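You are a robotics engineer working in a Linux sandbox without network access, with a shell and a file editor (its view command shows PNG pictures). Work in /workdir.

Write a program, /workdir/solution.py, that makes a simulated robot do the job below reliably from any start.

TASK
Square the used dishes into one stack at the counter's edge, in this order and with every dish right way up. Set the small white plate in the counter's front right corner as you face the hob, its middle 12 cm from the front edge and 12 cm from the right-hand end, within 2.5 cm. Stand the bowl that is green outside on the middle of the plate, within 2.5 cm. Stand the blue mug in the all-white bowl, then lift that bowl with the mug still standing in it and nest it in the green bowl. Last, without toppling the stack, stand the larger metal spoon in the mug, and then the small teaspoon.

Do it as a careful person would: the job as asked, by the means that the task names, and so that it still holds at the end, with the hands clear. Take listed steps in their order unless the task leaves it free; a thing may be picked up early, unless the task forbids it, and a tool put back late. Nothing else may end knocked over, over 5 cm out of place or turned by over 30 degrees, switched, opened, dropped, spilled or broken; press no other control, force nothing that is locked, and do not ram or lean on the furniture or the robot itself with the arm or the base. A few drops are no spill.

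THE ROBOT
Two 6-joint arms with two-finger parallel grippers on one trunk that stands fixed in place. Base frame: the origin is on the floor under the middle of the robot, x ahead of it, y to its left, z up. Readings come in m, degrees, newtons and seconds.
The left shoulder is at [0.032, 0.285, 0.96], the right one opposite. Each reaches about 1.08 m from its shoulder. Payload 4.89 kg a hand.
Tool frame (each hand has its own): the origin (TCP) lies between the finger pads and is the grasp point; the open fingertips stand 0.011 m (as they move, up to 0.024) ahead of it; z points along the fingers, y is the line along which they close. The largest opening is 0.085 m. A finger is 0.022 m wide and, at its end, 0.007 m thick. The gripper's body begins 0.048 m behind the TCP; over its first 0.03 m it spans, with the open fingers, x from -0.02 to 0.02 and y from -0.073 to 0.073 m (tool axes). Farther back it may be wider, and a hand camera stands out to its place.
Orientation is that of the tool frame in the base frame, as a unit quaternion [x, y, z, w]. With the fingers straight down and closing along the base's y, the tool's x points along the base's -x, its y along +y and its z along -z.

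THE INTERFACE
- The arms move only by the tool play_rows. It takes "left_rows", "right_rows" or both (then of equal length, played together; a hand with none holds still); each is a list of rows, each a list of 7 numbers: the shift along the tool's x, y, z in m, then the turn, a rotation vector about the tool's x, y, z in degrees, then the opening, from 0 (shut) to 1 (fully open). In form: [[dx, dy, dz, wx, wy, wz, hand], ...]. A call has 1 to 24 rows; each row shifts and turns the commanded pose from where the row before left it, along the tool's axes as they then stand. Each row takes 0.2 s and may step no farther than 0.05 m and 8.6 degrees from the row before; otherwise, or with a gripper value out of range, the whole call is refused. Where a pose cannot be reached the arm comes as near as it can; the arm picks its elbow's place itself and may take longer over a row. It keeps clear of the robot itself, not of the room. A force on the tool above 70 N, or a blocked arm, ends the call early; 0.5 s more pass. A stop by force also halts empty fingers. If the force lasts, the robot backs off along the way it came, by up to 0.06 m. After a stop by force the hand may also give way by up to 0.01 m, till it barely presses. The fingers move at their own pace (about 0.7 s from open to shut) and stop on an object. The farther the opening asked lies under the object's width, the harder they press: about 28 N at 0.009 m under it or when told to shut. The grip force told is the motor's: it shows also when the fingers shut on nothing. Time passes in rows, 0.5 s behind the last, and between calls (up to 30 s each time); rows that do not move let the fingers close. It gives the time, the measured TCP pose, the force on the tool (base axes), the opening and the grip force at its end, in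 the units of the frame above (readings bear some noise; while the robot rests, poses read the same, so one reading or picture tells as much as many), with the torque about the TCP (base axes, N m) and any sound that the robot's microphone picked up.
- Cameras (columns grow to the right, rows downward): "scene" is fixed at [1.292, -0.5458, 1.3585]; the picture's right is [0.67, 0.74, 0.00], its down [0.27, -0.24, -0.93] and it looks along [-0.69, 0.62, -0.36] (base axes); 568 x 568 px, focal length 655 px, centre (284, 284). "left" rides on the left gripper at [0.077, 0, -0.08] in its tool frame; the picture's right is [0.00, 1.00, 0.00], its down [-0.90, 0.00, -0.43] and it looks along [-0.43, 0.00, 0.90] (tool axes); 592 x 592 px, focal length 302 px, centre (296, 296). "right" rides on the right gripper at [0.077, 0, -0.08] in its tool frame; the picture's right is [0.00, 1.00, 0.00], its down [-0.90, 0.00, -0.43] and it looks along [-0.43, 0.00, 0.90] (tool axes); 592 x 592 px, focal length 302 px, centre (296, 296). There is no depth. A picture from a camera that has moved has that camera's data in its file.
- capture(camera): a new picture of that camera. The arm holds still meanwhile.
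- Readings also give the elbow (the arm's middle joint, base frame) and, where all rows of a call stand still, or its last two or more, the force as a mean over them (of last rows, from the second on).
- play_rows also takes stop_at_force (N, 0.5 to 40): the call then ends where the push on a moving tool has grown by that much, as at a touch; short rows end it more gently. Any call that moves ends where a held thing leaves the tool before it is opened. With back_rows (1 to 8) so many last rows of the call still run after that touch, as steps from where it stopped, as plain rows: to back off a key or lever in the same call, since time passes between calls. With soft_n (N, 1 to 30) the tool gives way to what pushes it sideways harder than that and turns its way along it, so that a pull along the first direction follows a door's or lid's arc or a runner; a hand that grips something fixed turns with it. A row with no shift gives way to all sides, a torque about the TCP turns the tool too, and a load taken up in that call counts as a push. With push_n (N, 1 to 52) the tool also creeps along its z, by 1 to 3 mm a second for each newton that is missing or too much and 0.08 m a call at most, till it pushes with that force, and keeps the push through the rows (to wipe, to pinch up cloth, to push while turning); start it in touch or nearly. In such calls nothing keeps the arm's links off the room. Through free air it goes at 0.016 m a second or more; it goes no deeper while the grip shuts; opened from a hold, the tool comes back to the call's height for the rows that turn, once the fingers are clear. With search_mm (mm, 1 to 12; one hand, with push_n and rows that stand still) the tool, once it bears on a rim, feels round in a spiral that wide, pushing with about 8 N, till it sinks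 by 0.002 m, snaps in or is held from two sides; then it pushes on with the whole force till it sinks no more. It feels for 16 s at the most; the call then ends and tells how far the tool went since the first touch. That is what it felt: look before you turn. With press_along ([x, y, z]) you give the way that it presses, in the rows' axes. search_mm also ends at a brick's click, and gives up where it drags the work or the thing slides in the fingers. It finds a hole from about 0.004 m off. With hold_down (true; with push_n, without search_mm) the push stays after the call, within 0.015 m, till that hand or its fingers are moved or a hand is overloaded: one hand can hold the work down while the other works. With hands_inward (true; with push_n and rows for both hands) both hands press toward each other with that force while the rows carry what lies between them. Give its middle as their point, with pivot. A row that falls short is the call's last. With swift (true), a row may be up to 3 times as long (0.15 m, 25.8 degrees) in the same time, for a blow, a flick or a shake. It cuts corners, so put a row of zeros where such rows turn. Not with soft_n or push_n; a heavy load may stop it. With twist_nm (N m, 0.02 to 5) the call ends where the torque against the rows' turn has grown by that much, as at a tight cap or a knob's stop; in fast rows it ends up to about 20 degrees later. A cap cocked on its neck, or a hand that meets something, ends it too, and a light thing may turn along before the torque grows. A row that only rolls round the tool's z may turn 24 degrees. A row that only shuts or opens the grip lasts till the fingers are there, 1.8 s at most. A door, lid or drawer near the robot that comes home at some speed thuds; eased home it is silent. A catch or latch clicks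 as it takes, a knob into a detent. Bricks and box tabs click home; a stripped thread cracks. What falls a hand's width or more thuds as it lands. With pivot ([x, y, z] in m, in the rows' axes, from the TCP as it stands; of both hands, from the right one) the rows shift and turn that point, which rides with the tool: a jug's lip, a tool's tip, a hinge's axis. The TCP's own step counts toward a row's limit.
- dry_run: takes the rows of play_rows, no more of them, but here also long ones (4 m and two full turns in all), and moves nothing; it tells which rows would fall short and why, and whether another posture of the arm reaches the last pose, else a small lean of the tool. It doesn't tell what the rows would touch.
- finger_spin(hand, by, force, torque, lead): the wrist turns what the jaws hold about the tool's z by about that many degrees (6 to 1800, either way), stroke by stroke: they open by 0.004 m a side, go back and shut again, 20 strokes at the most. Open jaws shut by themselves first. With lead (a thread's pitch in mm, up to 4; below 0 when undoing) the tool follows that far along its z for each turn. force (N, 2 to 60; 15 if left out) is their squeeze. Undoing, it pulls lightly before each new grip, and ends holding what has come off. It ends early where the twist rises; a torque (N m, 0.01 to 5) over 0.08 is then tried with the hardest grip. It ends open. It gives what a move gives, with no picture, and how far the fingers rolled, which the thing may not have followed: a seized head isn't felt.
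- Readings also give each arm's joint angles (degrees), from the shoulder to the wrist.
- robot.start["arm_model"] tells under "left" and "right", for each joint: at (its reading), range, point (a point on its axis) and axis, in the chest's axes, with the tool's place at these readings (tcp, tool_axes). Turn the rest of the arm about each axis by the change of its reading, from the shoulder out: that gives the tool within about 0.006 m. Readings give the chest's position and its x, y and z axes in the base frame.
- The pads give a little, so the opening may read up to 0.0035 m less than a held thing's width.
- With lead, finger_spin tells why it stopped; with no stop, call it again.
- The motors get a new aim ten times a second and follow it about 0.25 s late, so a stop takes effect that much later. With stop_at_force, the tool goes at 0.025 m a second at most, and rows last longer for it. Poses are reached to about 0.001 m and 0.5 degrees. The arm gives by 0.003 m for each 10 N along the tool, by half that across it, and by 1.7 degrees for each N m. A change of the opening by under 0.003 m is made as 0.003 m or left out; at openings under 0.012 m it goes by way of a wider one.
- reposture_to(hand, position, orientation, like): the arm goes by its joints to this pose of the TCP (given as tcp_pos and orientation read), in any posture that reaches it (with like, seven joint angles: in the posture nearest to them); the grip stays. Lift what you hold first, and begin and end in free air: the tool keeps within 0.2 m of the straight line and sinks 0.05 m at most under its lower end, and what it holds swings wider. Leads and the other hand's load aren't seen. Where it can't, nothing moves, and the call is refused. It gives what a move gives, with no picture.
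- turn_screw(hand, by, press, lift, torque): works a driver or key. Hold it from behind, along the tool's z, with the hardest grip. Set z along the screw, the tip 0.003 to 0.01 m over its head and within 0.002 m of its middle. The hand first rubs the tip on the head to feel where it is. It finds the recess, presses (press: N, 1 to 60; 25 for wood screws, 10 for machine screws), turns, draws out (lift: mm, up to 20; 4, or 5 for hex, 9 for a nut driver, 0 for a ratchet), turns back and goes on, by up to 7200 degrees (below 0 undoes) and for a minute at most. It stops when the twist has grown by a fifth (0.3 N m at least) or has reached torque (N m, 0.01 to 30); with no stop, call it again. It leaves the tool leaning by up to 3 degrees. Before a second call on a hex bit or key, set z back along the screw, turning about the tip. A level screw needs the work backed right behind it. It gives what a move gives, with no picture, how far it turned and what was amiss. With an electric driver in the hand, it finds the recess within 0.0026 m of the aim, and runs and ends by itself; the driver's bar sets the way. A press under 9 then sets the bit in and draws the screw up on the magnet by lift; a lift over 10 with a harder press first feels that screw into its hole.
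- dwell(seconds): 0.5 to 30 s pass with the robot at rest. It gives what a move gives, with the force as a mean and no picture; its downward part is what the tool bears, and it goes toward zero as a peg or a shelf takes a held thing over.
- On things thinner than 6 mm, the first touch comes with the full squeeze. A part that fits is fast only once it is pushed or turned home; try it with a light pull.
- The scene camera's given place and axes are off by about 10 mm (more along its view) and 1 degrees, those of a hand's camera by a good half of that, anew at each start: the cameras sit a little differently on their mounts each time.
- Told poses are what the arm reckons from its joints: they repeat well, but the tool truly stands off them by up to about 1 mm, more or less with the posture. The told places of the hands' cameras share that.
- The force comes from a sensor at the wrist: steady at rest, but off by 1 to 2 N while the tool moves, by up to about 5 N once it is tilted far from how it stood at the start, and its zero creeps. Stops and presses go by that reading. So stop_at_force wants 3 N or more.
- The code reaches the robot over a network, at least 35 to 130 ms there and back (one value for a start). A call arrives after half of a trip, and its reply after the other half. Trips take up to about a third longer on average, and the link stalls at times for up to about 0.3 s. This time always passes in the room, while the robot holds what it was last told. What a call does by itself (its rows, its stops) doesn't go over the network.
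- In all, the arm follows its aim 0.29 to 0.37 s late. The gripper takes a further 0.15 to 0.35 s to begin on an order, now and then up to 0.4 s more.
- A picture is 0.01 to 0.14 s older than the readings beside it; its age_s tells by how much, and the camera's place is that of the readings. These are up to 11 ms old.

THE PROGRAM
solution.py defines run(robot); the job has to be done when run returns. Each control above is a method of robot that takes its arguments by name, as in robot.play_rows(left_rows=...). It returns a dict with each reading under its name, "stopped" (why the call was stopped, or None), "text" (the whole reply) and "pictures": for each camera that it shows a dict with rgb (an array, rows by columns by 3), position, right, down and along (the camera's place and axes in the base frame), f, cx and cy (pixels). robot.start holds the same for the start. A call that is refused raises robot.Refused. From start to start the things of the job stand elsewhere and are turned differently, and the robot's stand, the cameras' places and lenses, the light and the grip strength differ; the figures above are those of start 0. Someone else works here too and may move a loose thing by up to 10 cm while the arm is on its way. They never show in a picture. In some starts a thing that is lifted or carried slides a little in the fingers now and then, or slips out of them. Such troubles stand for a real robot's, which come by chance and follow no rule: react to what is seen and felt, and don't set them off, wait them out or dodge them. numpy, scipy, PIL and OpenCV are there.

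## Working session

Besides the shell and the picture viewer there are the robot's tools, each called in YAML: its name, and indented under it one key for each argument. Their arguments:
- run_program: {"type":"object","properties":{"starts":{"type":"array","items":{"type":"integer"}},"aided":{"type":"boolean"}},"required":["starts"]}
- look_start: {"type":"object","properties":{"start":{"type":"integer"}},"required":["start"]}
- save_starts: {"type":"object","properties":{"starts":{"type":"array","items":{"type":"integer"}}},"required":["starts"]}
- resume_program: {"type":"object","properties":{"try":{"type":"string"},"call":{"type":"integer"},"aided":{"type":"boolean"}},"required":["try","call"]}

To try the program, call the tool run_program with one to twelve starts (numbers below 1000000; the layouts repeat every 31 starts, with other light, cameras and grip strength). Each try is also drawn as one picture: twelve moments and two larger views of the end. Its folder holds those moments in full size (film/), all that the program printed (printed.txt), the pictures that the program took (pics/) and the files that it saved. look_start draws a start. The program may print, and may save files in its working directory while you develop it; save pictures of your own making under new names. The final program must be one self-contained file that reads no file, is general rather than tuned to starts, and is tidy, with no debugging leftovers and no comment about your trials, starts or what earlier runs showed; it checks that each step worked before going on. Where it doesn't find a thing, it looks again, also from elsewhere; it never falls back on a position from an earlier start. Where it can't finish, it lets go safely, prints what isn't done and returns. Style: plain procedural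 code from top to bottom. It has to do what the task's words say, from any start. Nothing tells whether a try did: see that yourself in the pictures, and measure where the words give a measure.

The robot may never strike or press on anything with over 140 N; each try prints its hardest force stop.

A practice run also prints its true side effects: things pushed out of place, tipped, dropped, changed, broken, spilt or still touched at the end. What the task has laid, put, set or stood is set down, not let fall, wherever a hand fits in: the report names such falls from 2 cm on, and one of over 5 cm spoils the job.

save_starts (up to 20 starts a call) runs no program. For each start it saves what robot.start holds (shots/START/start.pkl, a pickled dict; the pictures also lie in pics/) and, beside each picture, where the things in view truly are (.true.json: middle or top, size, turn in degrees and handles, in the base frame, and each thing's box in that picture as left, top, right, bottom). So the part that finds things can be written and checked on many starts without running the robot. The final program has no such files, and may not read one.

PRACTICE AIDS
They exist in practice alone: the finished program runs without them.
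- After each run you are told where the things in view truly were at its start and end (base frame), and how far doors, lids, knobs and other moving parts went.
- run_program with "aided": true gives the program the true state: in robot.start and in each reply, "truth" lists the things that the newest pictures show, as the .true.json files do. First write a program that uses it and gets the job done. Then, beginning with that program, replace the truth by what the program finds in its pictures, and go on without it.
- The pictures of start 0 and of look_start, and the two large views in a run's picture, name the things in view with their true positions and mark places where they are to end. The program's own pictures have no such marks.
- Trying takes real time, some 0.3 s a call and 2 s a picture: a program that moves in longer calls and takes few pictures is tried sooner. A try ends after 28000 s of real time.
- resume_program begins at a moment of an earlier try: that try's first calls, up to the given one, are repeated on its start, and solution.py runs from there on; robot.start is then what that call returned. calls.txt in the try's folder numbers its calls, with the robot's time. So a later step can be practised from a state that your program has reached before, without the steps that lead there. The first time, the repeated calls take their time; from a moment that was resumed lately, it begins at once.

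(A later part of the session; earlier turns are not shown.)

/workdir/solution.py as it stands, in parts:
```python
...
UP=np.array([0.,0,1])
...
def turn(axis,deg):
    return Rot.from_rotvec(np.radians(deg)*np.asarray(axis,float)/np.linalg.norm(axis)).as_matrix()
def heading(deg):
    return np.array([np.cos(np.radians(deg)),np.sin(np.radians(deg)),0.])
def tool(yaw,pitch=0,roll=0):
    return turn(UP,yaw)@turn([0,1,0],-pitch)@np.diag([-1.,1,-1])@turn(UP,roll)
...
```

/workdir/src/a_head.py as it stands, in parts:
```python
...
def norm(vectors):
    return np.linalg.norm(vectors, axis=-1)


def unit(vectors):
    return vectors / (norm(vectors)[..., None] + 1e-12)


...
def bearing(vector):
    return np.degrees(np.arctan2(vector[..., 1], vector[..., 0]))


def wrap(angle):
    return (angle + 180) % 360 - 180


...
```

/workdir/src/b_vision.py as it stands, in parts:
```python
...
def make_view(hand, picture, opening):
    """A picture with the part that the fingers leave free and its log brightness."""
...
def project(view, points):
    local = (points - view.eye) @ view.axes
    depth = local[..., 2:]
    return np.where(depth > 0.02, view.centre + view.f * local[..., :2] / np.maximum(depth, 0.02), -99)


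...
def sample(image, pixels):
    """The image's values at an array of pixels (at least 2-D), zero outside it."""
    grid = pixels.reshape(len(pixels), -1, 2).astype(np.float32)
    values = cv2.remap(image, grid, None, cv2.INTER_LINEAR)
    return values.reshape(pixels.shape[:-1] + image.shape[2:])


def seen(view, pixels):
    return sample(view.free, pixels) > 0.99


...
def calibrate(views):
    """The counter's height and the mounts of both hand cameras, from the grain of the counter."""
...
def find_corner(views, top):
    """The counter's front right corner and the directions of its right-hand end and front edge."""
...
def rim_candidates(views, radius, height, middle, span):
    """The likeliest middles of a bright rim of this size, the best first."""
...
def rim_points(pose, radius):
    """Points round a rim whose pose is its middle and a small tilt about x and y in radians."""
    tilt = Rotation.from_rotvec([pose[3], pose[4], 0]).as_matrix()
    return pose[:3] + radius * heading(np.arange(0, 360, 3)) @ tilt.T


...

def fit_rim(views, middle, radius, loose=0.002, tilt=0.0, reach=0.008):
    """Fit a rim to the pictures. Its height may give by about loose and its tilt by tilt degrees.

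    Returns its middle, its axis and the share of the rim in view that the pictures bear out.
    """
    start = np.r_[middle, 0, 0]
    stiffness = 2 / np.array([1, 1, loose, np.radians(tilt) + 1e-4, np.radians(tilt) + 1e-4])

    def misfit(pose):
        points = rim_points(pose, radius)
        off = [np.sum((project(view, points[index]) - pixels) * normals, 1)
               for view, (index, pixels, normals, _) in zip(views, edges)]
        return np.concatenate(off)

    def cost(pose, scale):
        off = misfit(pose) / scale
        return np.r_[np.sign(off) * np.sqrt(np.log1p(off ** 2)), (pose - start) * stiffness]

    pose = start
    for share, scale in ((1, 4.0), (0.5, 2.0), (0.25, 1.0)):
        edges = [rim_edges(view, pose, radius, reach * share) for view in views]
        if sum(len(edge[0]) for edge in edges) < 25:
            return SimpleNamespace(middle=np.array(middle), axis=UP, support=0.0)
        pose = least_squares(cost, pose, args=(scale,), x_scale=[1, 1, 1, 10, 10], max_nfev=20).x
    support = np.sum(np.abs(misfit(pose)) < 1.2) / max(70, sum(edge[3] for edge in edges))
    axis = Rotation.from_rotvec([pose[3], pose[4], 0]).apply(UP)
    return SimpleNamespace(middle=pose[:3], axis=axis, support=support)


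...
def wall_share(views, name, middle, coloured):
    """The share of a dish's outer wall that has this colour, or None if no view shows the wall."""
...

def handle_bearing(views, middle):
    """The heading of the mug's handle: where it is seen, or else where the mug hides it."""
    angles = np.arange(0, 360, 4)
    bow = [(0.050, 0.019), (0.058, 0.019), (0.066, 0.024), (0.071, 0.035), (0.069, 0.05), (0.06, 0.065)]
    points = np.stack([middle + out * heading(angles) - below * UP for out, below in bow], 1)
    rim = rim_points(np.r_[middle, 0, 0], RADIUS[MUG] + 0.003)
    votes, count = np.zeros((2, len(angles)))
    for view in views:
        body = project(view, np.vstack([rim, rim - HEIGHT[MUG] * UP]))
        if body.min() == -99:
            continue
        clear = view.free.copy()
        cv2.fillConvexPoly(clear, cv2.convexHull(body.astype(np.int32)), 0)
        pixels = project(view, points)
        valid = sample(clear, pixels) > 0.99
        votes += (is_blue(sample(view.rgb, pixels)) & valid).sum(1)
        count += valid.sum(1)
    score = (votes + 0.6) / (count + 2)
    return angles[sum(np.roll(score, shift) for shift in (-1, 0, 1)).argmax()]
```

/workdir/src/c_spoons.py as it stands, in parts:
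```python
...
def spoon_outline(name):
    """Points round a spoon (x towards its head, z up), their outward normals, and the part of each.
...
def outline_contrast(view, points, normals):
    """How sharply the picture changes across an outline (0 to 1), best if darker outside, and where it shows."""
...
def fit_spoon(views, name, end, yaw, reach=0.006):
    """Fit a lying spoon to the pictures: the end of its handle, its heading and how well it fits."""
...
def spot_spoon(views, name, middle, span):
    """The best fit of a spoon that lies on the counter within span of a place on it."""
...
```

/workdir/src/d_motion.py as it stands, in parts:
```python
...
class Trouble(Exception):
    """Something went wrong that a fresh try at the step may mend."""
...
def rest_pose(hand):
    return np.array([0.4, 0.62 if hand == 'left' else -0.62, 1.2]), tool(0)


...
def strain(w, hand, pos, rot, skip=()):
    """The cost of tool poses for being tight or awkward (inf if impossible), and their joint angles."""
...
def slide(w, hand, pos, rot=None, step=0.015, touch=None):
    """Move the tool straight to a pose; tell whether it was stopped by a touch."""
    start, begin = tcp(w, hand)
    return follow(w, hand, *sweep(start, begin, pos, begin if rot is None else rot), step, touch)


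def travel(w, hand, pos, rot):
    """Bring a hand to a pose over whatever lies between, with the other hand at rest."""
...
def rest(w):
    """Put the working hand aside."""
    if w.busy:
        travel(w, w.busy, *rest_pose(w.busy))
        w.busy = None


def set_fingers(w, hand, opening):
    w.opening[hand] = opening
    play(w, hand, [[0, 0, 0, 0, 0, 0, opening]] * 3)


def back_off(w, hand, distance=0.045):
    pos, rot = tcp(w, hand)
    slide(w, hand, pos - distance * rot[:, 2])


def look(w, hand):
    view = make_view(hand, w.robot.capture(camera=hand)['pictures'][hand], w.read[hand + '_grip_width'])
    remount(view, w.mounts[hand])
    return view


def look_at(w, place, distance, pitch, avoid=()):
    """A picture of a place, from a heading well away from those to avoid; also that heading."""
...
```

```bash
cd /workdir; cat > src/e_dishes.py <<'EOF'
# ---------------------------------------------------------------- keeping track of the dishes

def survey(w):
    """Look over the counter with both hands; learn the cameras' mounts, the counter and the dishes."""
    tour = {'right': [(0.50, -0.22, 1.20, 0, 0), (0.56, -0.36, 1.16, 65, 10), (0.66, -0.25, 1.16, 0, -20),
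                      (0.62, -0.10, 1.16, -65, 5), (0.58, -0.22, 1.14, 0, 22)],
            'left': [(0.52, 0.18, 1.20, 0, 0), (0.52, 0.36, 1.15, 65, 5), (0.60, 0.48, 1.14, 0, -20),
                     (0.54, 0.58, 1.16, -65, 10), (0.50, 0.45, 1.14, 0, 15)]}
    views = [make_view(hand, w.read['pictures'][hand], w.read[hand + '_grip_width']) for hand in HANDS]
    slide(w, 'left', *rest_pose('left'), step=0.04)
    for shift in (0 * X, 0.05 * UP - 0.08 * X, 0.03 * (X - Y + UP)):
        for hand, stops in tour.items():
            for *place, yaw, pitch in stops:
                slide(w, hand, place + shift, tool(yaw, pitch), step=0.04)
                views.append(look(w, hand))
            slide(w, hand, *rest_pose(hand), step=0.04)
        counter = calibrate(views)
        corner = counter and find_corner([view for view in views if view.hand == 'right'], counter[0])
        if corner:
            break
    else:
        raise Trouble("the counter's corner is not to be seen")
    (w.top, w.mounts), (w.corner, w.inward, w.along) = counter, corner
    for name in (MUG, GREEN, WHITE, PLATE):
        middle = w.corner + 0.3 * w.inward + 0.5 * w.along + HEIGHT[name] * UP
        spot_dish(w, views[2:], name, middle, 0.7)
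    for name in (MUG, GREEN, WHITE, PLATE):
        if name not in w.rim:
            search_dish(w, name)


def unhidden(w, view, name, level):
    """The view without what the other dishes hide of a rim at this level."""
    free = view.free.copy()
    for cover, rim in w.rim.items():
        above = min(HEIGHT[cover], rim.middle[2] - level)
        if cover == name or above < 0.01:
            continue
        body = np.vstack([
            rim_points(np.r_[rim.middle - depth * rim.axis, np.cross(UP, rim.axis)[:2]],
                       0.003 + RADIUS[cover] * np.sqrt(1 - (cover != MUG) * 0.8 * (depth / HEIGHT[cover]) ** 2))
            for depth in np.linspace(0, above, 4)])
        pixels = project(view, body)
        pixels = pixels[(pixels != -99).all(1)].clip(-3000, 3000)
        if len(pixels):
            cv2.fillConvexPoly(free, cv2.convexHull(pixels.astype(np.int32)), 0)
    return SimpleNamespace(**{**vars(view), 'free': free})


def looks_like(w, views, name, rim):
    """Whether a rim belongs to this dish, by its outer colour or else by where the dishes were."""
    if name == PLATE:
        return True
    share = wall_share(views, name, rim.middle, is_blue if name == MUG else is_green)
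    if share is not None:
        return share < 0.25 if name == WHITE else share > 0.35
    return name in w.rim and norm((rim.middle - w.rim[name].middle) * FLAT) < 0.12


def spot_dish(w, views, name, middle=None, span=0.13):
    """Find a dish in the pictures where it was, or else near there; note it and tell whether it was found."""
    known = middle is None
    middle = w.rim[name].middle if known else middle
    views = [unhidden(w, view, name, middle[2]) for view in views]

    def guesses():
        if known:
            yield middle
        if span:
            yield from rim_candidates(views, RADIUS[name], middle[2], middle, span)

    for guess in guesses():
        near = [view for view in views if norm((view.eye - guess) * FLAT) < 2 * (view.eye - guess)[2] + 0.05]
        rim = fit_rim(near, guess, RADIUS[name], loose=0.003, tilt=4)
        if rim.support > 0.5 and looks_like(w, near, name, rim):
            if name == MUG:
                stayed = name in w.rim and norm(rim.middle - w.rim[name].middle) < 0.006
                w.mug_views = w.mug_views * stayed + near
                w.handle = handle_bearing(w.mug_views, rim.middle, w.handle)
            w.rim[name] = rim
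            return True
    return False


def lookouts(w, last):
    """Places to search: round the last known one from three sides, then all along the counter."""
    row = [w.corner + depth * w.inward + run * w.along
           for depth in (0.15, 0.42) for run in np.arange(0.15, 1.3, 0.22)]
    if last is None:
        return row
    return [last] * 3 + sorted(row, key=lambda place: norm(place - last))


def search_dish(w, name):
    """Look for a dish with an empty hand, from one place after another."""
    last = w.rim[name].middle if name in w.rim else None
    levels = [w.top + HEIGHT[name]]
    if last is not None and abs(last[2] - levels[0]) > 0.004:
        levels.insert(0, last[2])
    used = []
    for place in lookouts(w, last):
        view, yaw = look_at(w, place * FLAT + levels[0] * UP, 0.27, 18, used if place is last else ())
        used.append(yaw)
        if view and (place is last and spot_dish(w, [view], name, span=0) or any(
                spot_dish(w, [view], name, place * FLAT + level * UP, 0.2) for level in levels)):
            w.unsure.discard(name)
            return
    raise Trouble(f'the {name} is nowhere to be seen')


def follow_load(w):
    """Bring the record of the carried dishes up to date with the hand."""
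    pos, rot = tcp(w, w.load.hand)
    for name, (middle, axis) in w.load.rims.items():
        w.rim[name] = SimpleNamespace(middle=pos + rot @ middle, axis=rot @ axis)
    if MUG in w.load.rims:
        w.handle = bearing(rot @ w.load.handle)


def note_load(w, hand, name, names):
    """Record how the named dishes sit in the hand, and the room that they need."""
    pos, rot = tcp(w, hand)
    rims = {dish: (rot.T @ (w.rim[dish].middle - pos), rot.T @ w.rim[dish].axis) for dish in names}
    parts = [[*rims[name][0], RADIUS[name], HEIGHT[name] + 0.01 * (name != MUG)]]
    handle = rot.T @ heading(w.handle)
    if name == MUG:
        parts.append([*(rims[name][0] + 0.06 * handle), 0.018, 0.08])
    w.load = SimpleNamespace(hand=hand, name=name, skip=names, rims=rims, handle=handle, parts=np.array(parts))


def lose_load(w):
    """The load has left the hand: it is to be looked for on the counter below."""
    if w.load.name in RADIUS:
        follow_load(w)
        base = w.rim[w.load.name].middle[2] - HEIGHT[w.load.name]
        for name in w.load.rims:
            w.rim[name] = SimpleNamespace(middle=w.rim[name].middle + (w.top - base) * UP, axis=UP)
    else:
        w.spoon_place[w.load.name] = tcp(w, w.load.hand)[0] * FLAT + w.top * UP
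    w.unsure.update(w.load.skip)
    w.load = None


# ---------------------------------------------------------------- moving the dishes

BASE_OF = {GREEN: PLATE, MUG: WHITE, WHITE: GREEN}
# How far a dish's rim stands above that of the dish under it.
RISE = {GREEN: 0.054, MUG: 0.0405, WHITE: 0.025}
# Rim grips: the radius, the fingers' inward tilt, how deep they reach, and the opening.
RIM_GRIP = {GREEN: (0.0725, 20, 0.02, 0.32), MUG: (0.0365, 0, 0.028, 0.3), WHITE: (0.0725, 24, 0.019, 0.26)}
PLATE_OPENING = 0.19


def seat(w, name, handle=0):
    """Where a dish's rim belongs. The mug stands a little off the middle, to leave room for its handle."""
    if name == PLATE:
        return w.corner + 0.12 * (w.inward + w.along) + HEIGHT[PLATE] * UP
    return w.rim[BASE_OF[name]].middle + RISE[name] * UP - (name == MUG) * 0.0065 * heading(handle)


def in_place(w, name, slack=0.014):
    off = w.rim[name].middle - seat(w, name, w.handle)
    return norm(off * FLAT) < slack + 0.008 * (name == MUG) and abs(off[2]) < 0.009


def dish_grips(w, name):
    """Ways to take a dish: the TCP from the middle of its rim, tool axes, the way in, and a penalty."""
    grips = []
    for angle, side in itertools.product(range(-180, 180, 10), (1, -1)):
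        out = heading(angle)
        if name == PLATE:
            rot = tool(angle + 180, 60, 90 * side)
            under = 0.0912 * out + (0.0023 - HEIGHT[PLATE]) * UP
            grips.append((under - FINGERTIP * rot[:, 2] + 0.015 * side * np.sign(side * rot[2, 1]) * rot[:, 1],
                          rot, -0.04 * out, 0))
            continue
        radius, tilt, depth, _ = RIM_GRIP[name]
        from_handle = abs(wrap(angle - w.handle))
        penalty = 0
        if name == MUG and from_handle < 65:
            continue
        if name == WHITE:
            crowding = (w.rim[MUG].middle - w.rim[WHITE].middle) @ out
            penalty = max(crowding, 0) * 120 + 5 * (from_handle < 55)
        for lean in (0, 15, -15, 30, -30) if name == MUG else (0,):
            rot = tool(angle + 180, tilt, 90 * side) @ turn(Y, lean)
            grips.append((radius * out + (depth - FINGERTIP) * rot[:, 2], rot, 0.045 * rot[:, 2],
                          penalty + abs(lean) / 60))
    return [np.array(column) for column in zip(*grips)]


def plan_dish(w, name):
    """The least awkward way to take a dish and to set it on its seat, turned if that helps."""
    offsets, axes, ways, penalty = dish_grips(w, name)
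    carried = (WHITE, MUG) if name == WHITE else (name,)
    skip = carried + ((BASE_OF[name],) if name == WHITE else ())
    middle, target = w.rim[name].middle, seat(w, name, w.handle)
    plans = []
    for hand in HANDS:
        cost, angles = strain(w, hand, middle + offsets, axes, carried)
        cost = cost + penalty + strain(w, hand, middle + offsets - ways + 0.07 * UP, axes, carried)[0] / 2
        for spin in range(-120, 121, 15):
            spun = turn(UP, spin)
            places = target + offsets @ spun.T
            low, ends = strain(w, hand, places, spun @ axes, skip)
            high = strain(w, hand, places - ways @ spun.T + 0.08 * UP, spun @ axes, skip)[0]
            unwound = np.abs((ends - angles)[:, 5]) < abs(spin) + 110
            total = np.where(unwound, cost + low + high / 2 + abs(spin) / 200, np.inf) + 0.1 * (hand != w.busy)
            plans += [(total[k], hand, spin, k) for k in np.flatnonzero(np.isfinite(total))]
    if not plans:
        raise Trouble(f'the {name} is out of reach')
    _, hand, spin, k = sorted(plans)[min(len(plans) - 1, 25 * w.misses)]
    return SimpleNamespace(hand=hand, offset=offsets[k], rot=axes[k], way=ways[k], spin=spin, carried=carried,
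                           opening=PLATE_OPENING if name == PLATE else RIM_GRIP[name][3])


def stays_put(w, hand, name):
    """Look at a dish again; tell whether it stands and is turned as it was."""
    middle, handle = w.rim[name].middle, w.handle
    if not spot_dish(w, [look(w, hand)], name):
        w.unsure.add(name)
        return False
    return norm(w.rim[name].middle - middle) < 0.01 and abs(wrap(w.handle - handle)) < 25


def take_dish(w, name):
    """Approach a dish, looking again on the way, and grip its rim."""
    for _ in range(5):
        if name in w.unsure:
            search_dish(w, name)
        plan = plan_dish(w, name)
        hand = plan.hand
        w.opening[hand] = plan.opening
        travel(w, hand, w.rim[name].middle + plan.offset - plan.way + 0.07 * UP, plan.rot)
        if not stays_put(w, hand, name):
            continue
        if slide(w, hand, w.rim[name].middle + plan.offset - plan.way, plan.rot, 0.005, touch=6):
            raise Trouble(f'something is in the way of the {name}')
        if stays_put(w, hand, name):
            break
    else:
        raise Trouble(f'the {name} does not stay put')
    middle = w.rim[name].middle.copy()
    if name == PLATE:
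        middle[2] = w.top + HEIGHT[PLATE]
    slide(w, hand, middle + plan.offset, plan.rot, 0.005, touch=7)
    if norm(tcp(w, hand)[0] - middle - plan.offset) > 0.004:
        raise Trouble(f'the fingers did not get round the rim of the {name}')
    set_fingers(w, hand, 0)
    if not 0.0015 < w.read[hand + '_grip_width'] < 0.016:
        raise Trouble(f'the fingers missed the rim of the {name}')
    w.rim[name] = SimpleNamespace(middle=middle, axis=UP)
    note_load(w, hand, name, plan.carried)
    return plan


def gauge_load(w, view):
    """See how the carried dish sits in the fingers now; it may have slid or drooped."""
    follow_load(w)
    hand, name, held = w.load.hand, w.load.name, w.rim[w.load.name]
    pinch = tcp(w, hand)[0]
    hinge = np.cross(UP, unit((held.middle - pinch) * FLAT))
    view = unhidden(w, view, name, held.middle[2])
    fits = [fit_rim([view], pinch + turn(hinge, droop) @ (held.middle - pinch), RADIUS[name], loose=0.01,
                    tilt=12, axis=turn(hinge, droop) @ held.axis) for droop in (0, 7, 14, 21)]
    rim = max(fits, key=lambda fit: fit.support)
    if rim.support > 0.5 and norm(rim.middle - held.middle) < 0.04:
        sag = turn(np.cross(held.axis, rim.axis), np.degrees(norm(np.cross(held.axis, rim.axis))))
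        for dish in w.load.skip:
            w.rim[dish] = SimpleNamespace(middle=rim.middle + sag @ (w.rim[dish].middle - held.middle),
                                          axis=sag @ w.rim[dish].axis)
        note_load(w, hand, name, w.load.skip)


def pose_for(w, rot, middle):
    """The tool pose near these axes that holds the carried dish level with its rim at a place."""
    offset, axis = w.load.rims[w.load.name]
    tilt = np.cross(rot @ axis, UP)
    if norm(tilt) > 0.035:
        rot = Rotation.from_rotvec(tilt).as_matrix() @ rot
    return middle - rot @ offset, rot


def lower_dish(w, rot, middle):
    """Lower the carried dish till it rests with its rim about at a place; tell whether it got there."""
    hand, name = w.load.hand, w.load.name
    pos, rot = pose_for(w, rot, middle)
    slide(w, hand, pos - (0 if name == PLATE else 0.008) * UP, rot, 0.004, touch=7 if name == WHITE else 5)
    follow_load(w)
    return tcp(w, hand)[0][2] - pos[2] < 0.01


def let_go(w, way, opening):
    hand = w.load.hand
    follow_load(w)
    w.load = None
    set_fingers(w, hand, opening)
    slide(w, hand, tcp(w, hand)[0] - way)
    slide(w, hand, tcp(w, hand)[0] + 0.08 * UP, step=0.03)


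def carry_over_seat(w, name, rot):
    """Carry a dish to just above its seat, checking the grip and the dish below; give the seat or None."""
    hand = w.load.hand
    if name == PLATE:
        travel(w, hand, *pose_for(w, rot, seat(w, name) + 0.035 * UP))
        return seat(w, name)
    base, handle = BASE_OF[name], bearing(rot @ w.load.handle)
    for _ in range(4):
        above = seat(w, name, handle) * FLAT + (w.rim[base].middle[2] + HEIGHT[name] + 0.026) * UP
        if norm(above - w.rim[name].middle) < 0.03:
            slide(w, hand, *pose_for(w, rot, above), step=0.006)
        else:
            travel(w, hand, *pose_for(w, rot, above))
        view = look(w, hand)
        gauge_load(w, view)
        if not spot_dish(w, [view], base):
            w.unsure.add(base)
            return None
        if base != WHITE and not in_place(w, base, 0.022):
            return None
        if norm((w.rim[name].middle - seat(w, name, handle)) * FLAT) < 0.004 and w.rim[name].axis[2] > 0.998:
            break
    return seat(w, name, handle)


def stack_dish(w, name):
    """Take a dish, set it on its seat and see where it has come to stand."""
    plan = take_dish(w, name)
    hand, spun = plan.hand, turn(UP, plan.spin)
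    w.home = (w.rim[name].middle, plan)
    slide(w, hand, tcp(w, hand)[0] + 0.025 * UP, step=0.008)
    for _ in range(3):
        middle = carry_over_seat(w, name, spun @ plan.rot)
        if middle is None:
            break
        if lower_dish(w, spun @ plan.rot, middle):
            let_go(w, spun @ plan.way, plan.opening)
            view = look(w, hand)
            for dish in reversed(plan.carried):
                if not spot_dish(w, [view], dish, span=0.05):
                    search_dish(w, dish)
            return
    raise Trouble(f'the {name} did not go onto its seat')


EOF
cat > src/f_stand.py <<'EOF'
# ---------------------------------------------------------------- standing the spoons in the mug

# How far from the end of its handle a spoon is gripped.
SPOON_GRIP = {SPOON: 0.075, TEASPOON: 0.052}
SPOON_OPENING = 0.3
MUG_DEPTH = 0.088


def is_spoon(w, views, name, fit, least):
    """Whether a fit is good enough, lies on the counter clear of the stack, and is as grey as steel."""
    spine = fit.end + (SPOON_SHAPE * [1, 0, 1] * LENGTH[name]) @ turn(UP, fit.yaw).T
    middle = fit.end + LENGTH[name] / 2 * heading(fit.yaw)
    colours = np.vstack([sample(view.rgb, project(view, spine[None]))[seen(view, project(view, spine[None]))]
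                         for view in views])
    return (fit.score > least and len(colours) > 0 and np.median(np.ptp(colours, axis=1) / (colours.max(1) + 20)) < 0.3
            and (middle - w.corner) @ w.inward > 0 and (middle - w.corner) @ w.along > 0
            and norm((middle - w.rim[PLATE].middle) * FLAT) > RADIUS[PLATE])


def search_spoon(w, name):
    """Look for a spoon from one place after another, and confirm it from close by."""
    last, used = w.spoon_place.get(name), []
    places = lookouts(w, last)
    if last is None:
        places.sort(key=lambda place: norm(place - w.corner - 0.9 * w.along))
    for place in places:
        w.opening = dict.fromkeys(HANDS, 1.0)
        view, yaw = look_at(w, place, 0.3, 0, used if place is last else ())
        used.append(yaw)
        fit = view and spot_spoon([view], name, place, 0.2)
        if not fit or not is_spoon(w, [view], name, fit, 0.45):
            continue
        middle = fit.end + LENGTH[name] / 2 * heading(fit.yaw)
        view = look_at(w, middle, 0.25, 5, [yaw])[0]
        fit = view and spot_spoon([view], name, middle, 0.12)
        if fit and is_spoon(w, [view], name, fit, 0.52):
            return fit
    raise Trouble(f'the {name} is nowhere to be seen')


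def spoon_grip(w, name, fit, slant, skew):
    """The tool pose that straddles a lying spoon's handle, leaning back by slant, a fingertip's corner on the counter."""
    rot = tool(fit.yaw + 180 + skew, -slant)
    place = fit.end + (SPOON_GRIP[name] - 0.003) * heading(fit.yaw)
    return place - rot @ np.array([-0.011, 0, FINGERTIP]), rot


def plan_spoon(w, name, fit):
    options = list(itertools.product((35, 25, 15), (0, 8, -8)))
    pos, rot = (np.array(part) for part in zip(*(spoon_grip(w, name, fit, *option) for option in options)))
    penalty = np.array([(35 - slant) / 10 + abs(skew) / 8 for slant, skew in options])
    plans = []
    for hand in HANDS:
        cost = strain(w, hand, pos, rot)[0] + strain(w, hand, pos + 0.1 * UP, rot)[0] / 2 + penalty
        plans.append((cost.min() + 0.3 * (hand != w.busy), hand, options[cost.argmin()]))
    if np.isinf(min(plans)[0]):
        raise Trouble(f'the {name} is out of reach')
    return min(plans)[1:]


def note_spoon(w, hand, name, end, axes):
    """Record how a spoon sits in the hand: the end of its handle and its axes, in tool axes."""
    spine = end + (SPOON_SHAPE[[0, 6, 13, -1]] * [1, 0, 1] * LENGTH[name]) @ axes.T
    sizes = np.array([[0.008, 0.004], [0.008, 0.004], [0.02, 0.016], [0.01, 0.004]])
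    w.load = SimpleNamespace(hand=hand, name=name, skip=(name,), end=end, axes=axes, tip=spine[-1],
                             parts=np.hstack([spine, sizes]))


def take_spoon(w, name):
    """Find a spoon, look at it again on the way down, and grip its handle."""
    fit = None
    for _ in range(6):
        fit = fit or search_spoon(w, name)
        hand, option = plan_spoon(w, name, fit)
        w.opening[hand] = SPOON_OPENING
        for height in (0.1, 0.025):
            pos, rot = spoon_grip(w, name, fit, *option)
            if height > 0.05:
                travel(w, hand, pos + height * UP, rot)
            else:
                slide(w, hand, pos + height * UP, rot)
            view, before = look(w, hand), fit
            w.spoon_place[name] = fit.end + LENGTH[name] / 2 * heading(fit.yaw)
            fit = fit_spoon([view], name, fit.end, fit.yaw, 0.004)
            if not is_spoon(w, [view], name, fit, 0.45):
                fit = None
            if fit is None or norm(fit.end - before.end) > 0.008:
                break
        else:
            break
    else:
        raise Trouble(f'the {name} does not stay put')
    pos, rot = spoon_grip(w, name, fit, *option)
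    slide(w, hand, pos + 0.008 * UP, rot, 0.005, touch=4)
    slide(w, hand, pos - 0.005 * UP, rot, 0.002, touch=3)
    if tcp(w, hand)[0][2] - pos[2] > 0.004:
        raise Trouble(f'the fingers did not get down beside the {name}')
    set_fingers(w, hand, 0)
    if not 0.0015 < w.read[hand + '_grip_width'] < 0.016:
        raise Trouble(f'the fingers missed the {name}')
    axes = turn(Y, 180 - option[0]).T @ turn(UP, 180)
    note_spoon(w, hand, name, np.array([-0.011, 0, FINGERTIP]) - (SPOON_GRIP[name] - 0.003) * axes[:, 0], axes)


def gauge_spoon(w, view):
    """See how far the held spoon has slid along and swung about the pinch."""
    load = w.load
    pos, rot = tcp(w, load.hand)
    points, normals, _ = spoon_outline(load.name)
    pinch = np.array([-0.003, 0, 0.015])
    options = list(itertools.product(np.arange(-0.024, 0.0241, 0.001), np.arange(-30, 30.1, 0.5)))
    slid, swung = np.array(options).T
    swings = Rotation.from_rotvec(np.radians(swung)[:, None] * Y).as_matrix()
    ends = pinch + np.einsum('nij,nj->ni', swings, load.end - pinch + slid[:, None] * load.axes[:, 0])
    axes = (rot @ swings @ load.axes).transpose(0, 2, 1)
    outer = points[:, 0] > 0.55 * LENGTH[load.name]
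    contrast = outline_contrast(view, (pos + ends @ rot.T)[:, None] + points[outer] @ axes, normals[outer] @ axes)[0]
    score = contrast.mean(1) - np.abs(swung) / 400 - np.abs(slid) * 2
    best = score.argmax()
    note_spoon(w, load.hand, load.name, ends[best], swings[best] @ load.axes)


def upright_pose(w, yaw, sway):
    """The tool pose that holds the spoon on the mug's floor, leaning away from the hand towards yaw + sway."""
    shaft = w.load.tip - np.array([-0.003, 0, 0.015])
    lean = heading(yaw + sway)
    rot = turn(np.cross(UP, lean), 12) @ tool(yaw, np.degrees(np.arctan2(shaft[0], shaft[2])))
    mug = w.rim[MUG]
    return mug.middle - MUG_DEPTH * mug.axis - 0.01 * lean - rot @ w.load.tip, rot


def plan_upright(w):
    """From which side to bring the held spoon to the mug: clear of its handle and of a spoon in it."""
    hand = w.load.hand
    options = list(itertools.product(range(-180, 180, 10), (35, -35)))
    pos, rot = (np.array(part) for part in zip(*(upright_pose(w, *option) for option in options)))
    stations = (pos + (MUG_DEPTH + 0.025) * UP, pos - 0.08 * rot[..., 2])
    cost = strain(w, hand, pos, rot, RADIUS)[0] + sum(strain(w, hand, at, rot, RADIUS)[0] for at in stations) / 2
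    for k, (yaw, sway) in enumerate(options):
        cost[k] += 3 * (abs(wrap(yaw + 180 - w.handle)) < 45)
        for lean in w.standing.values():
            cost[k] += np.clip(abs(wrap(lean - yaw + 1.3 * sway)) / 45, 0, 3) ** 2
    if np.isinf(cost.min()):
        raise Trouble('the mug is out of reach')
    return options[cost.argmin()]


def view_mug(w):
    """A picture into the mug, always from the same pose, with the middle of the mug's rim."""
    if w.mug_lookout:
        w.opening[w.mug_lookout[0]] = 1.0
        travel(w, *w.mug_lookout)
        view = look(w, w.busy)
    else:
        w.opening = dict.fromkeys(HANDS, 1.0)
        view = look_at(w, w.rim[MUG].middle, 0.26, 8)[0]
        w.mug_lookout = (w.busy, *tcp(w, w.busy))
    if not view or not spot_dish(w, [view], MUG, span=0.04):
        search_dish(w, MUG)
    return view, w.rim[MUG].middle


def new_handle(name, before, after):
    """The heading of a spoon's handle that is in the mug in one picture and not in the one before, or None."""
    options = np.array(list(itertools.product(range(0, 360, 3), range(-45, 46, 15), range(12, 41, 4))))
    angle, skew, tilt = options.T
    shaft = heading(angle + skew) * np.sin(np.radians(tilt))[:, None] + UP * np.cos(np.radians(tilt))[:, None]
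    run = np.linspace(-0.03, LENGTH[name] - 0.118, 20)
    points = 0.032 * heading(angle)[:, None] + run[:, None] * shaft[:, None]
    old, new = (sample(view.grey, project(view, middle + points)) for view, middle in (before, after))
    score = np.minimum(np.abs(new - old), 0.4).mean(1)
    return angle[score.argmax()] if score.max() > 0.2 else None


def stand_spoon(w, name):
    """Take a spoon, stand it head down in the mug and see that it stands there."""
    w.before = w.before or view_mug(w)
    take_spoon(w, name)
    hand = w.load.hand
    slide(w, hand, tcp(w, hand)[0] + 0.025 * UP, step=0.008)
    option = plan_upright(w)
    above = (MUG_DEPTH + 0.025) * UP
    pos, rot = upright_pose(w, *option)
    travel(w, hand, pos + above, rot)
    for _ in range(3):
        view = look(w, hand)
        gauge_spoon(w, view)
        spot_dish(w, [view], MUG, span=0)
        pos, rot = upright_pose(w, *option)
        mouth = w.rim[MUG].middle + 0.015 * UP - rot @ w.load.tip
        slide(w, hand, mouth + 0.01 * UP, rot, 0.008)
        if not slide(w, hand, mouth - 0.05 * UP, rot, 0.005, touch=3):
            slide(w, hand, pos - 0.008 * UP, rot, 0.003, touch=3)
        if tcp(w, hand)[0][2] - pos[2] < 0.035:
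            break
        slide(w, hand, mouth + 0.01 * UP, rot, 0.008)
    else:
        raise Trouble(f'the {name} does not go into the mug')
    w.load = None
    w.spoon_place[name] = w.rim[MUG].middle * FLAT + w.top * UP
    set_fingers(w, hand, 0.25)
    back_off(w, hand, 0.09)
    w.standing[name] = sum(option)
    after = view_mug(w)
    lean = new_handle(name, w.before, after)
    if lean is None:
        del w.standing[name]
        raise Trouble(f'the {name} is not seen in the mug')
    w.standing[name], w.before = lean, after


# ---------------------------------------------------------------- the job

STEPS = {PLATE: 'the plate in the corner', GREEN: 'the green bowl on the plate', MUG: 'the mug in the white bowl',
         WHITE: 'the white bowl in the green bowl', SPOON: 'the large spoon in the mug',
         TEASPOON: 'the teaspoon in the mug'}


def open_steps(w):
    """The steps that are not done, in their order. A dish that already bears another is given more slack."""
    if len(w.rim) < len(RADIUS):
        return list(STEPS)
    bearing_load = {base for name, base in BASE_OF.items() if in_place(w, name, 0.022)}
    done = {name for name in RADIUS if in_place(w, name, 0.022 if name in bearing_load else 0.014)}
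    return [name for name in STEPS if name not in done and name not in w.standing]


def set_back(w):
    """Set down what a hand still holds where it was taken from, or else where it is, and free the hand."""
    if w.load and w.load.name in RADIUS:
        middle, plan = w.home
        travel(w, plan.hand, *pose_for(w, plan.rot, middle + 0.03 * UP))
        lower_dish(w, plan.rot, middle)
        w.unsure.update(plan.carried)
        let_go(w, plan.way, plan.opening)
    elif w.busy:
        hand = w.busy
        if w.load:
            pos, rot = w.home
            travel(w, hand, pos + 0.03 * UP, rot)
            slide(w, hand, pos, rot, 0.003, touch=3)
            w.load = None
        set_fingers(w, hand, max(w.opening[hand], 0.22))
        back_off(w, hand)


def run(robot):
    w = SimpleNamespace(
        robot=robot, read=robot.start, opening=dict.fromkeys(HANDS, 1.0), mounts=dict.fromkeys(HANDS, np.zeros(6)),
        busy=None, load=None, home=None, misses=0, rim={}, unsure=set(), handle=0, mug_views=[],
        spoon_place={}, standing={}, mug_lookout=None, before=None)
    try:
        survey(w)
        tries = dict.fromkeys(STEPS, 0)
        while open_steps(w):
            name = open_steps(w)[0]
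            tries[name] += 1
            if tries[name] > 6:
                break
            try:
                if name in RADIUS:
                    stack_dish(w, name)
                else:
                    stand_spoon(w, name)
            except Trouble as trouble:
                print(f'Trying again: {trouble}.')
                set_back(w)
            for dish in [dish for dish in RADIUS if dish in w.unsure]:
                search_dish(w, dish)
        rest(w)
    except Trouble as trouble:
        print(f'Stopped: {trouble}.')
    if open_steps(w):
        print('Not done: ' + '; '.join(STEPS[name] for name in open_steps(w)) + '.')
    else:
        print('The stack stands in the corner with both spoons in the mug.')
EOF
python3 - <<'EOF'
s=open('/workdir/src/b_vision.py').read()
s=s.replace("def fit_rim(views, middle, radius, loose=0.002, tilt=0.0, reach=0.008):","def fit_rim(views, middle, radius, loose, tilt, axis=UP, reach=0.008):")
s=s.replace("start = np.r_[middle, 0, 0]","start = np.r_[middle, np.cross(UP, axis)[:2]]")
s=s.replace("np.radians(tilt) + 1e-4, np.radians(tilt) + 1e-4","np.radians(tilt), np.radians(tilt)")
s=s.replace("def handle_bearing(views, middle):","def handle_bearing(views, middle, expected):")
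s=s.replace("    score = (votes + 0.6) / (count + 2)\n","    score = (votes + 0.6 + 0.1 * np.cos(np.radians(angles - expected))) / (count + 2)\n")
open('/workdir/src/b_vision.py','w').write(s)
s=open('/workdir/src/f_stand.py').read()
s=s.replace("    set_fingers(w, hand, 0)\n    if not 0.0015","    w.home = tcp(w, hand)\n    set_fingers(w, hand, 0)\n    if not 0.0015")
open('/workdir/src/f_stand.py','w').write(s)
EOF
cat > dev/wrap.py <<'EOF'


# ======== development logging
import pickle as _pk, time as _time, traceback as _tb, builtins as _bi
_L=open('log.txt','w'); _T={}; _REC=[]; _W=[]; _t0=_time.time()
np.set_printoptions(precision=1,suppress=True,linewidth=200)
_N={PLATE:'side plate',GREEN:'scrap bowl',WHITE:'cereal bowl',MUG:'mug',SPOON:'spoon',TEASPOON:'teaspoon'}
_calls=[0]
def _log(*a): _bi.print('[%d]'%_calls[0],*a,file=_L,flush=True)
def print(*a): _log('PRINT',*a); _bi.print(*a)
def _true(n):
    t=_T.get(_N[n])
    if t is None: return None
    c=np.array(t['centre'],float)
    if n==MUG: c=c-0.019*heading(t['yaw'])
    if n in RADIUS: c[2]+=HEIGHT[n]/2
    return c
def _tt(n):
    t=_T.get(_N[n]); return '' if t is None else f"T(yaw {t['yaw']:.0f} tilt {t['tilt']})"
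class _Robot:
    def __init__(s,r): s.r=r; s.start=r.start; s.Refused=r.Refused
    def play_rows(s,**k):
        x=s.r.play_rows(**k); _calls[0]+=1; h='left' if 'left_rows' in k else 'right'
        if x['stopped'] or 'stop_at_force' in k or k[h+'_rows'][0][:6]==[0]*6 or (_W and _W[0].load):
            _log('   .',h,'n%d'%len(k[h+'_rows']),x[h+'_tcp_pos'],'F',x[h+'_wrist_force'],'w',x[h+'_grip_width'],'gf',x[h+'_gripper_force'],(x['stopped'] or '')[8:90].replace('the force on the tool changed by as much as was asked','TOUCH'))
        return x
    def capture(s,**k):
        x=s.r.capture(**k); _calls[0]+=1
        _T.clear(); _T.update({t['name']:t for t in x.get('truth',[])})
        w=_W[0]; h=k['camera']
        _REC.append(dict(call=_calls[0],hand=h,pic={a:b for a,b in x['pictures'][h].items() if a!='rgb'},truth=dict(_T),read={a:b for a,b in w.read.items() if a.startswith(h)},
            w=_pk.loads(_pk.dumps({a:b for a,b in vars(w).items() if a not in('robot','read','mug_views','before')}))))
        return x
def _hook(name,after):
    f=globals()[name]
    def g(*a,**k):
        r=f(*a,**k)
        try: after(r,*a,**k)
        except Exception: _log('hookerr',_tb.format_exc()[-300:])
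        return r
    globals()[name]=g
def _err(n,m):
    c=_true(n); return '' if c is None else 'err'+str((m-c)*1000)
def _tilt(a): return round(float(np.degrees(np.arccos(min(1,a[2])))),1)
_F=[]
_hook('fit_rim',lambda r,*a,**k:_F.append(round(float(r.support),2)))
def _sd(r,w,views,name,*a,**k):
    rim=w.rim.get(name); _log('spot',name,r,'sup',_F[:],*((rim.middle*1000,'tilt',_tilt(rim.axis),_err(name,rim.middle),_tt(name)) if rim else ()),'handle %.0f'%w.handle if name==MUG else ''); _F.clear()
_hook('spot_dish',_sd)
def _gl(r,w,v):
    n=w.load.name; _log('gauge',n,'sup',_F[:],w.load.rims[n][0]*1000,'tilt',_tilt(w.rim[n].axis),_err(n,w.rim[n].middle),_tt(n)); _F.clear()
_hook('gauge_load',_gl)
_hook('plan_dish',lambda r,w,n:_log('PLAN',n,r.hand,'az %.0f'%bearing(r.offset),'z',r.rot[:,2]*10,'spin',r.spin))
_hook('plan_spoon',lambda r,w,n,f:_log('PLAN',n,r))
_hook('plan_upright',lambda r,w:_log('PLAN upright',r))
_hook('calibrate',lambda r,v:_log('calib',r and (r[0],r[1]['left']*1000,r[1]['right']*1000)))
_hook('find_corner',lambda r,*a:_log('corner',r and (r[0]*1000,bearing(r[1]))))
def _is(r,w,views,n,f,least):
    c=_true(n); _log('spoon',n,r,'score %.2f'%f.score,f.end*1000,'yaw %.0f'%f.yaw,'' if c is None else (f.end+LENGTH[n]/2*heading(f.yaw)-c)[:2]*1000,_tt(n))
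_hook('is_spoon',_is)
def _gs(r,w,v):
    p,R=tcp(w,w.load.hand); c=_true(w.load.name); m=w.load.end+w.load.axes@np.array([0.5,0,0.048])*LENGTH[w.load.name]
    _log('gauge',w.load.name,'tip',w.load.tip*1000,'mid',m*1000,'true',None if c is None else R.T@(c-p)*1000,_tt(w.load.name))
_hook('gauge_spoon',_gs)
_hook('new_handle',lambda r,n,*a:_log('handle',n,r,_tt(n)))
def _ro(r,w,hand,pos,rot):
    if r is None: _log('route none',hand,pos*1000)
    elif w.load: _log('route',hand,'zmax %.3f'%r[0][:,2].max(),'zmed %.3f'%np.median(r[0][:,2]),'n',len(r[0]))
_hook('route',_ro)
_s0=survey
def survey(w): _W.append(w); return _s0(w)
_run=run
def run(robot):
    try: _run(_Robot(robot))
    except Exception:
        _log(_tb.format_exc()); raise
    finally:
        _log('real time %.0f'%(_time.time()-_t0)); _pk.dump(_REC,open('rec.pkl','wb'))
EOF
cat > dev/mk.sh <<'EOF'
#!/bin/sh
cd /workdir
if [ "$1" = final ]; then cat src/*.py > solution.py; else cat src/*.py dev/wrap.py > solution.py; fi
python3 -c "import ast;ast.parse(open('solution.py').read())"; wc -l solution.py; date
EOF
chmod +x dev/mk.sh; dev/mk.sh; python3 -m pyflakes solution.py 2>&1 | head
```

```text
1352 solution.py
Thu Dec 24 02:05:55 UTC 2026
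python3.13: No module named pyflakes
```

```bash
cd /workdir; ls; wc -l src/*.py; cat dev/mk.sh; cat dev/wrap.py
```

```text
dev
pics
runs
shots
solution.py
src
start0
v
   61 src/a_head.py
  251 src/b_vision.py
   74 src/c_spoons.py
  265 src/d_motion.py
  346 src/e_dishes.py
  277 src/f_stand.py
 1274 total
#!/bin/sh
cd /workdir
if [ "$1" = final ]; then cat src/*.py > solution.py; else cat src/*.py dev/wrap.py > solution.py; fi
python3 -c "import ast;ast.parse(open('solution.py').read())"; wc -l solution.py; date


# ======== development logging
import pickle as _pk, time as _time, traceback as _tb, builtins as _bi
_L=open('log.txt','w'); _T={}; _REC=[]; _W=[]; _t0=_time.time()
np.set_printoptions(precision=1,suppress=True,linewidth=200)
_N={PLATE:'side plate',GREEN:'scrap bowl',WHITE:'cereal bowl',MUG:'mug',SPOON:'spoon',TEASPOON:'teaspoon'}
_calls=[0]
def _log(*a): _bi.print('[%d]'%_calls[0],*a,file=_L,flush=True)
def print(*a): _log('PRINT',*a); _bi.print(*a)
def _true(n):
    t=_T.get(_N[n])
    if t is None: return None
    c=np.array(t['centre'],float)
    if n==MUG: c=c-0.019*heading(t['yaw'])
    if n in RADIUS: c[2]+=HEIGHT[n]/2
    return c
def _tt(n):
    t=_T.get(_N[n]); return '' if t is None else f"T(yaw {t['yaw']:.0f} tilt {t['tilt']})"
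class _Robot:
    def __init__(s,r): s.r=r; s.start=r.start; s.Refused=r.Refused
    def play_rows(s,**k):
        x=s.r.play_rows(**k); _calls[0]+=1; h='left' if 'left_rows' in k else 'right'
        if x['stopped'] or 'stop_at_force' in k or k[h+'_rows'][0][:6]==[0]*6 or (_W and _W[0].load):
            _log('   .',h,'n%d'%len(k[h+'_rows']),x[h+'_tcp_pos'],'F',x[h+'_wrist_force'],'w',x[h+'_grip_width'],'gf',x[h+'_gripper_force'],(x['stopped'] or '')[8:90].replace('the force on the tool changed by as much as was asked','TOUCH'))
        return x
    def capture(s,**k):
        x=s.r.capture(**k); _calls[0]+=1
        _T.clear(); _T.update({t['name']:t for t in x.get('truth',[])})
        w=_W[0]; h=k['camera']
        _REC.append(dict(call=_calls[0],hand=h,pic={a:b for a,b in x['pictures'][h].items() if a!='rgb'},truth=dict(_T),read={a:b for a,b in w.read.items() if a.startswith(h)},
            w=_pk.loads(_pk.dumps({a:b for a,b in vars(w).items() if a not in('robot','read','mug_views','before')}))))
        return x
def _hook(name,after):
    f=globals()[name]
    def g(*a,**k):
        r=f(*a,**k)
        try: after(r,*a,**k)
        except Exception: _log('hookerr',_tb.format_exc()[-300:])
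        return r
    globals()[name]=g
def _err(n,m):
    c=_true(n); return '' if c is None else 'err'+str((m-c)*1000)
def _tilt(a): return round(float(np.degrees(np.arccos(min(1,a[2])))),1)
_F=[]
_hook('fit_rim',lambda r,*a,**k:_F.append(round(float(r.support),2)))
def _sd(r,w,views,name,*a,**k):
    rim=w.rim.get(name); _log('spot',name,r,'sup',_F[:],*((rim.middle*1000,'tilt',_tilt(rim.axis),_err(name,rim.middle),_tt(name)) if rim else ()),'handle %.0f'%w.handle if name==MUG else ''); _F.clear()
_hook('spot_dish',_sd)
def _gl(r,w,v):
    n=w.load.name; _log('gauge',n,'sup',_F[:],w.load.rims[n][0]*1000,'tilt',_tilt(w.rim[n].axis),_err(n,w.rim[n].middle),_tt(n)); _F.clear()
_hook('gauge_load',_gl)
_hook('plan_dish',lambda r,w,n:_log('PLAN',n,r.hand,'az %.0f'%bearing(r.offset),'z',r.rot[:,2]*10,'spin',r.spin))
_hook('plan_spoon',lambda r,w,n,f:_log('PLAN',n,r))
_hook('plan_upright',lambda r,w:_log('PLAN upright',r))
_hook('calibrate',lambda r,v:_log('calib',r and (r[0],r[1]['left']*1000,r[1]['right']*1000)))
_hook('find_corner',lambda r,*a:_log('corner',r and (r[0]*1000,bearing(r[1]))))
def _is(r,w,views,n,f,least):
    c=_true(n); _log('spoon',n,r,'score %.2f'%f.score,f.end*1000,'yaw %.0f'%f.yaw,'' if c is None else (f.end+LENGTH[n]/2*heading(f.yaw)-c)[:2]*1000,_tt(n))
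_hook('is_spoon',_is)
def _gs(r,w,v):
    p,R=tcp(w,w.load.hand); c=_true(w.load.name); m=w.load.end+w.load.axes@np.array([0.5,0,0.048])*LENGTH[w.load.name]
    _log('gauge',w.load.name,'tip',w.load.tip*1000,'mid',m*1000,'true',None if c is None else R.T@(c-p)*1000,_tt(w.load.name))
_hook('gauge_spoon',_gs)
_hook('new_handle',lambda r,n,*a:_log('handle',n,r,_tt(n)))
def _ro(r,w,hand,pos,rot):
    if r is None: _log('route none',hand,pos*1000)
    elif w.load: _log('route',hand,'zmax %.3f'%r[0][:,2].max(),'zmed %.3f'%np.median(r[0][:,2]),'n',len(r[0]))
_hook('route',_ro)
_s0=survey
def survey(w): _W.append(w); return _s0(w)
_run=run
def run(robot):
    try: _run(_Robot(robot))
    except Exception:
        _log(_tb.format_exc()); raise
    finally:
        _log('real time %.0f'%(_time.time()-_t0)); _pk.dump(_REC,open('rec.pkl','wb'))
```

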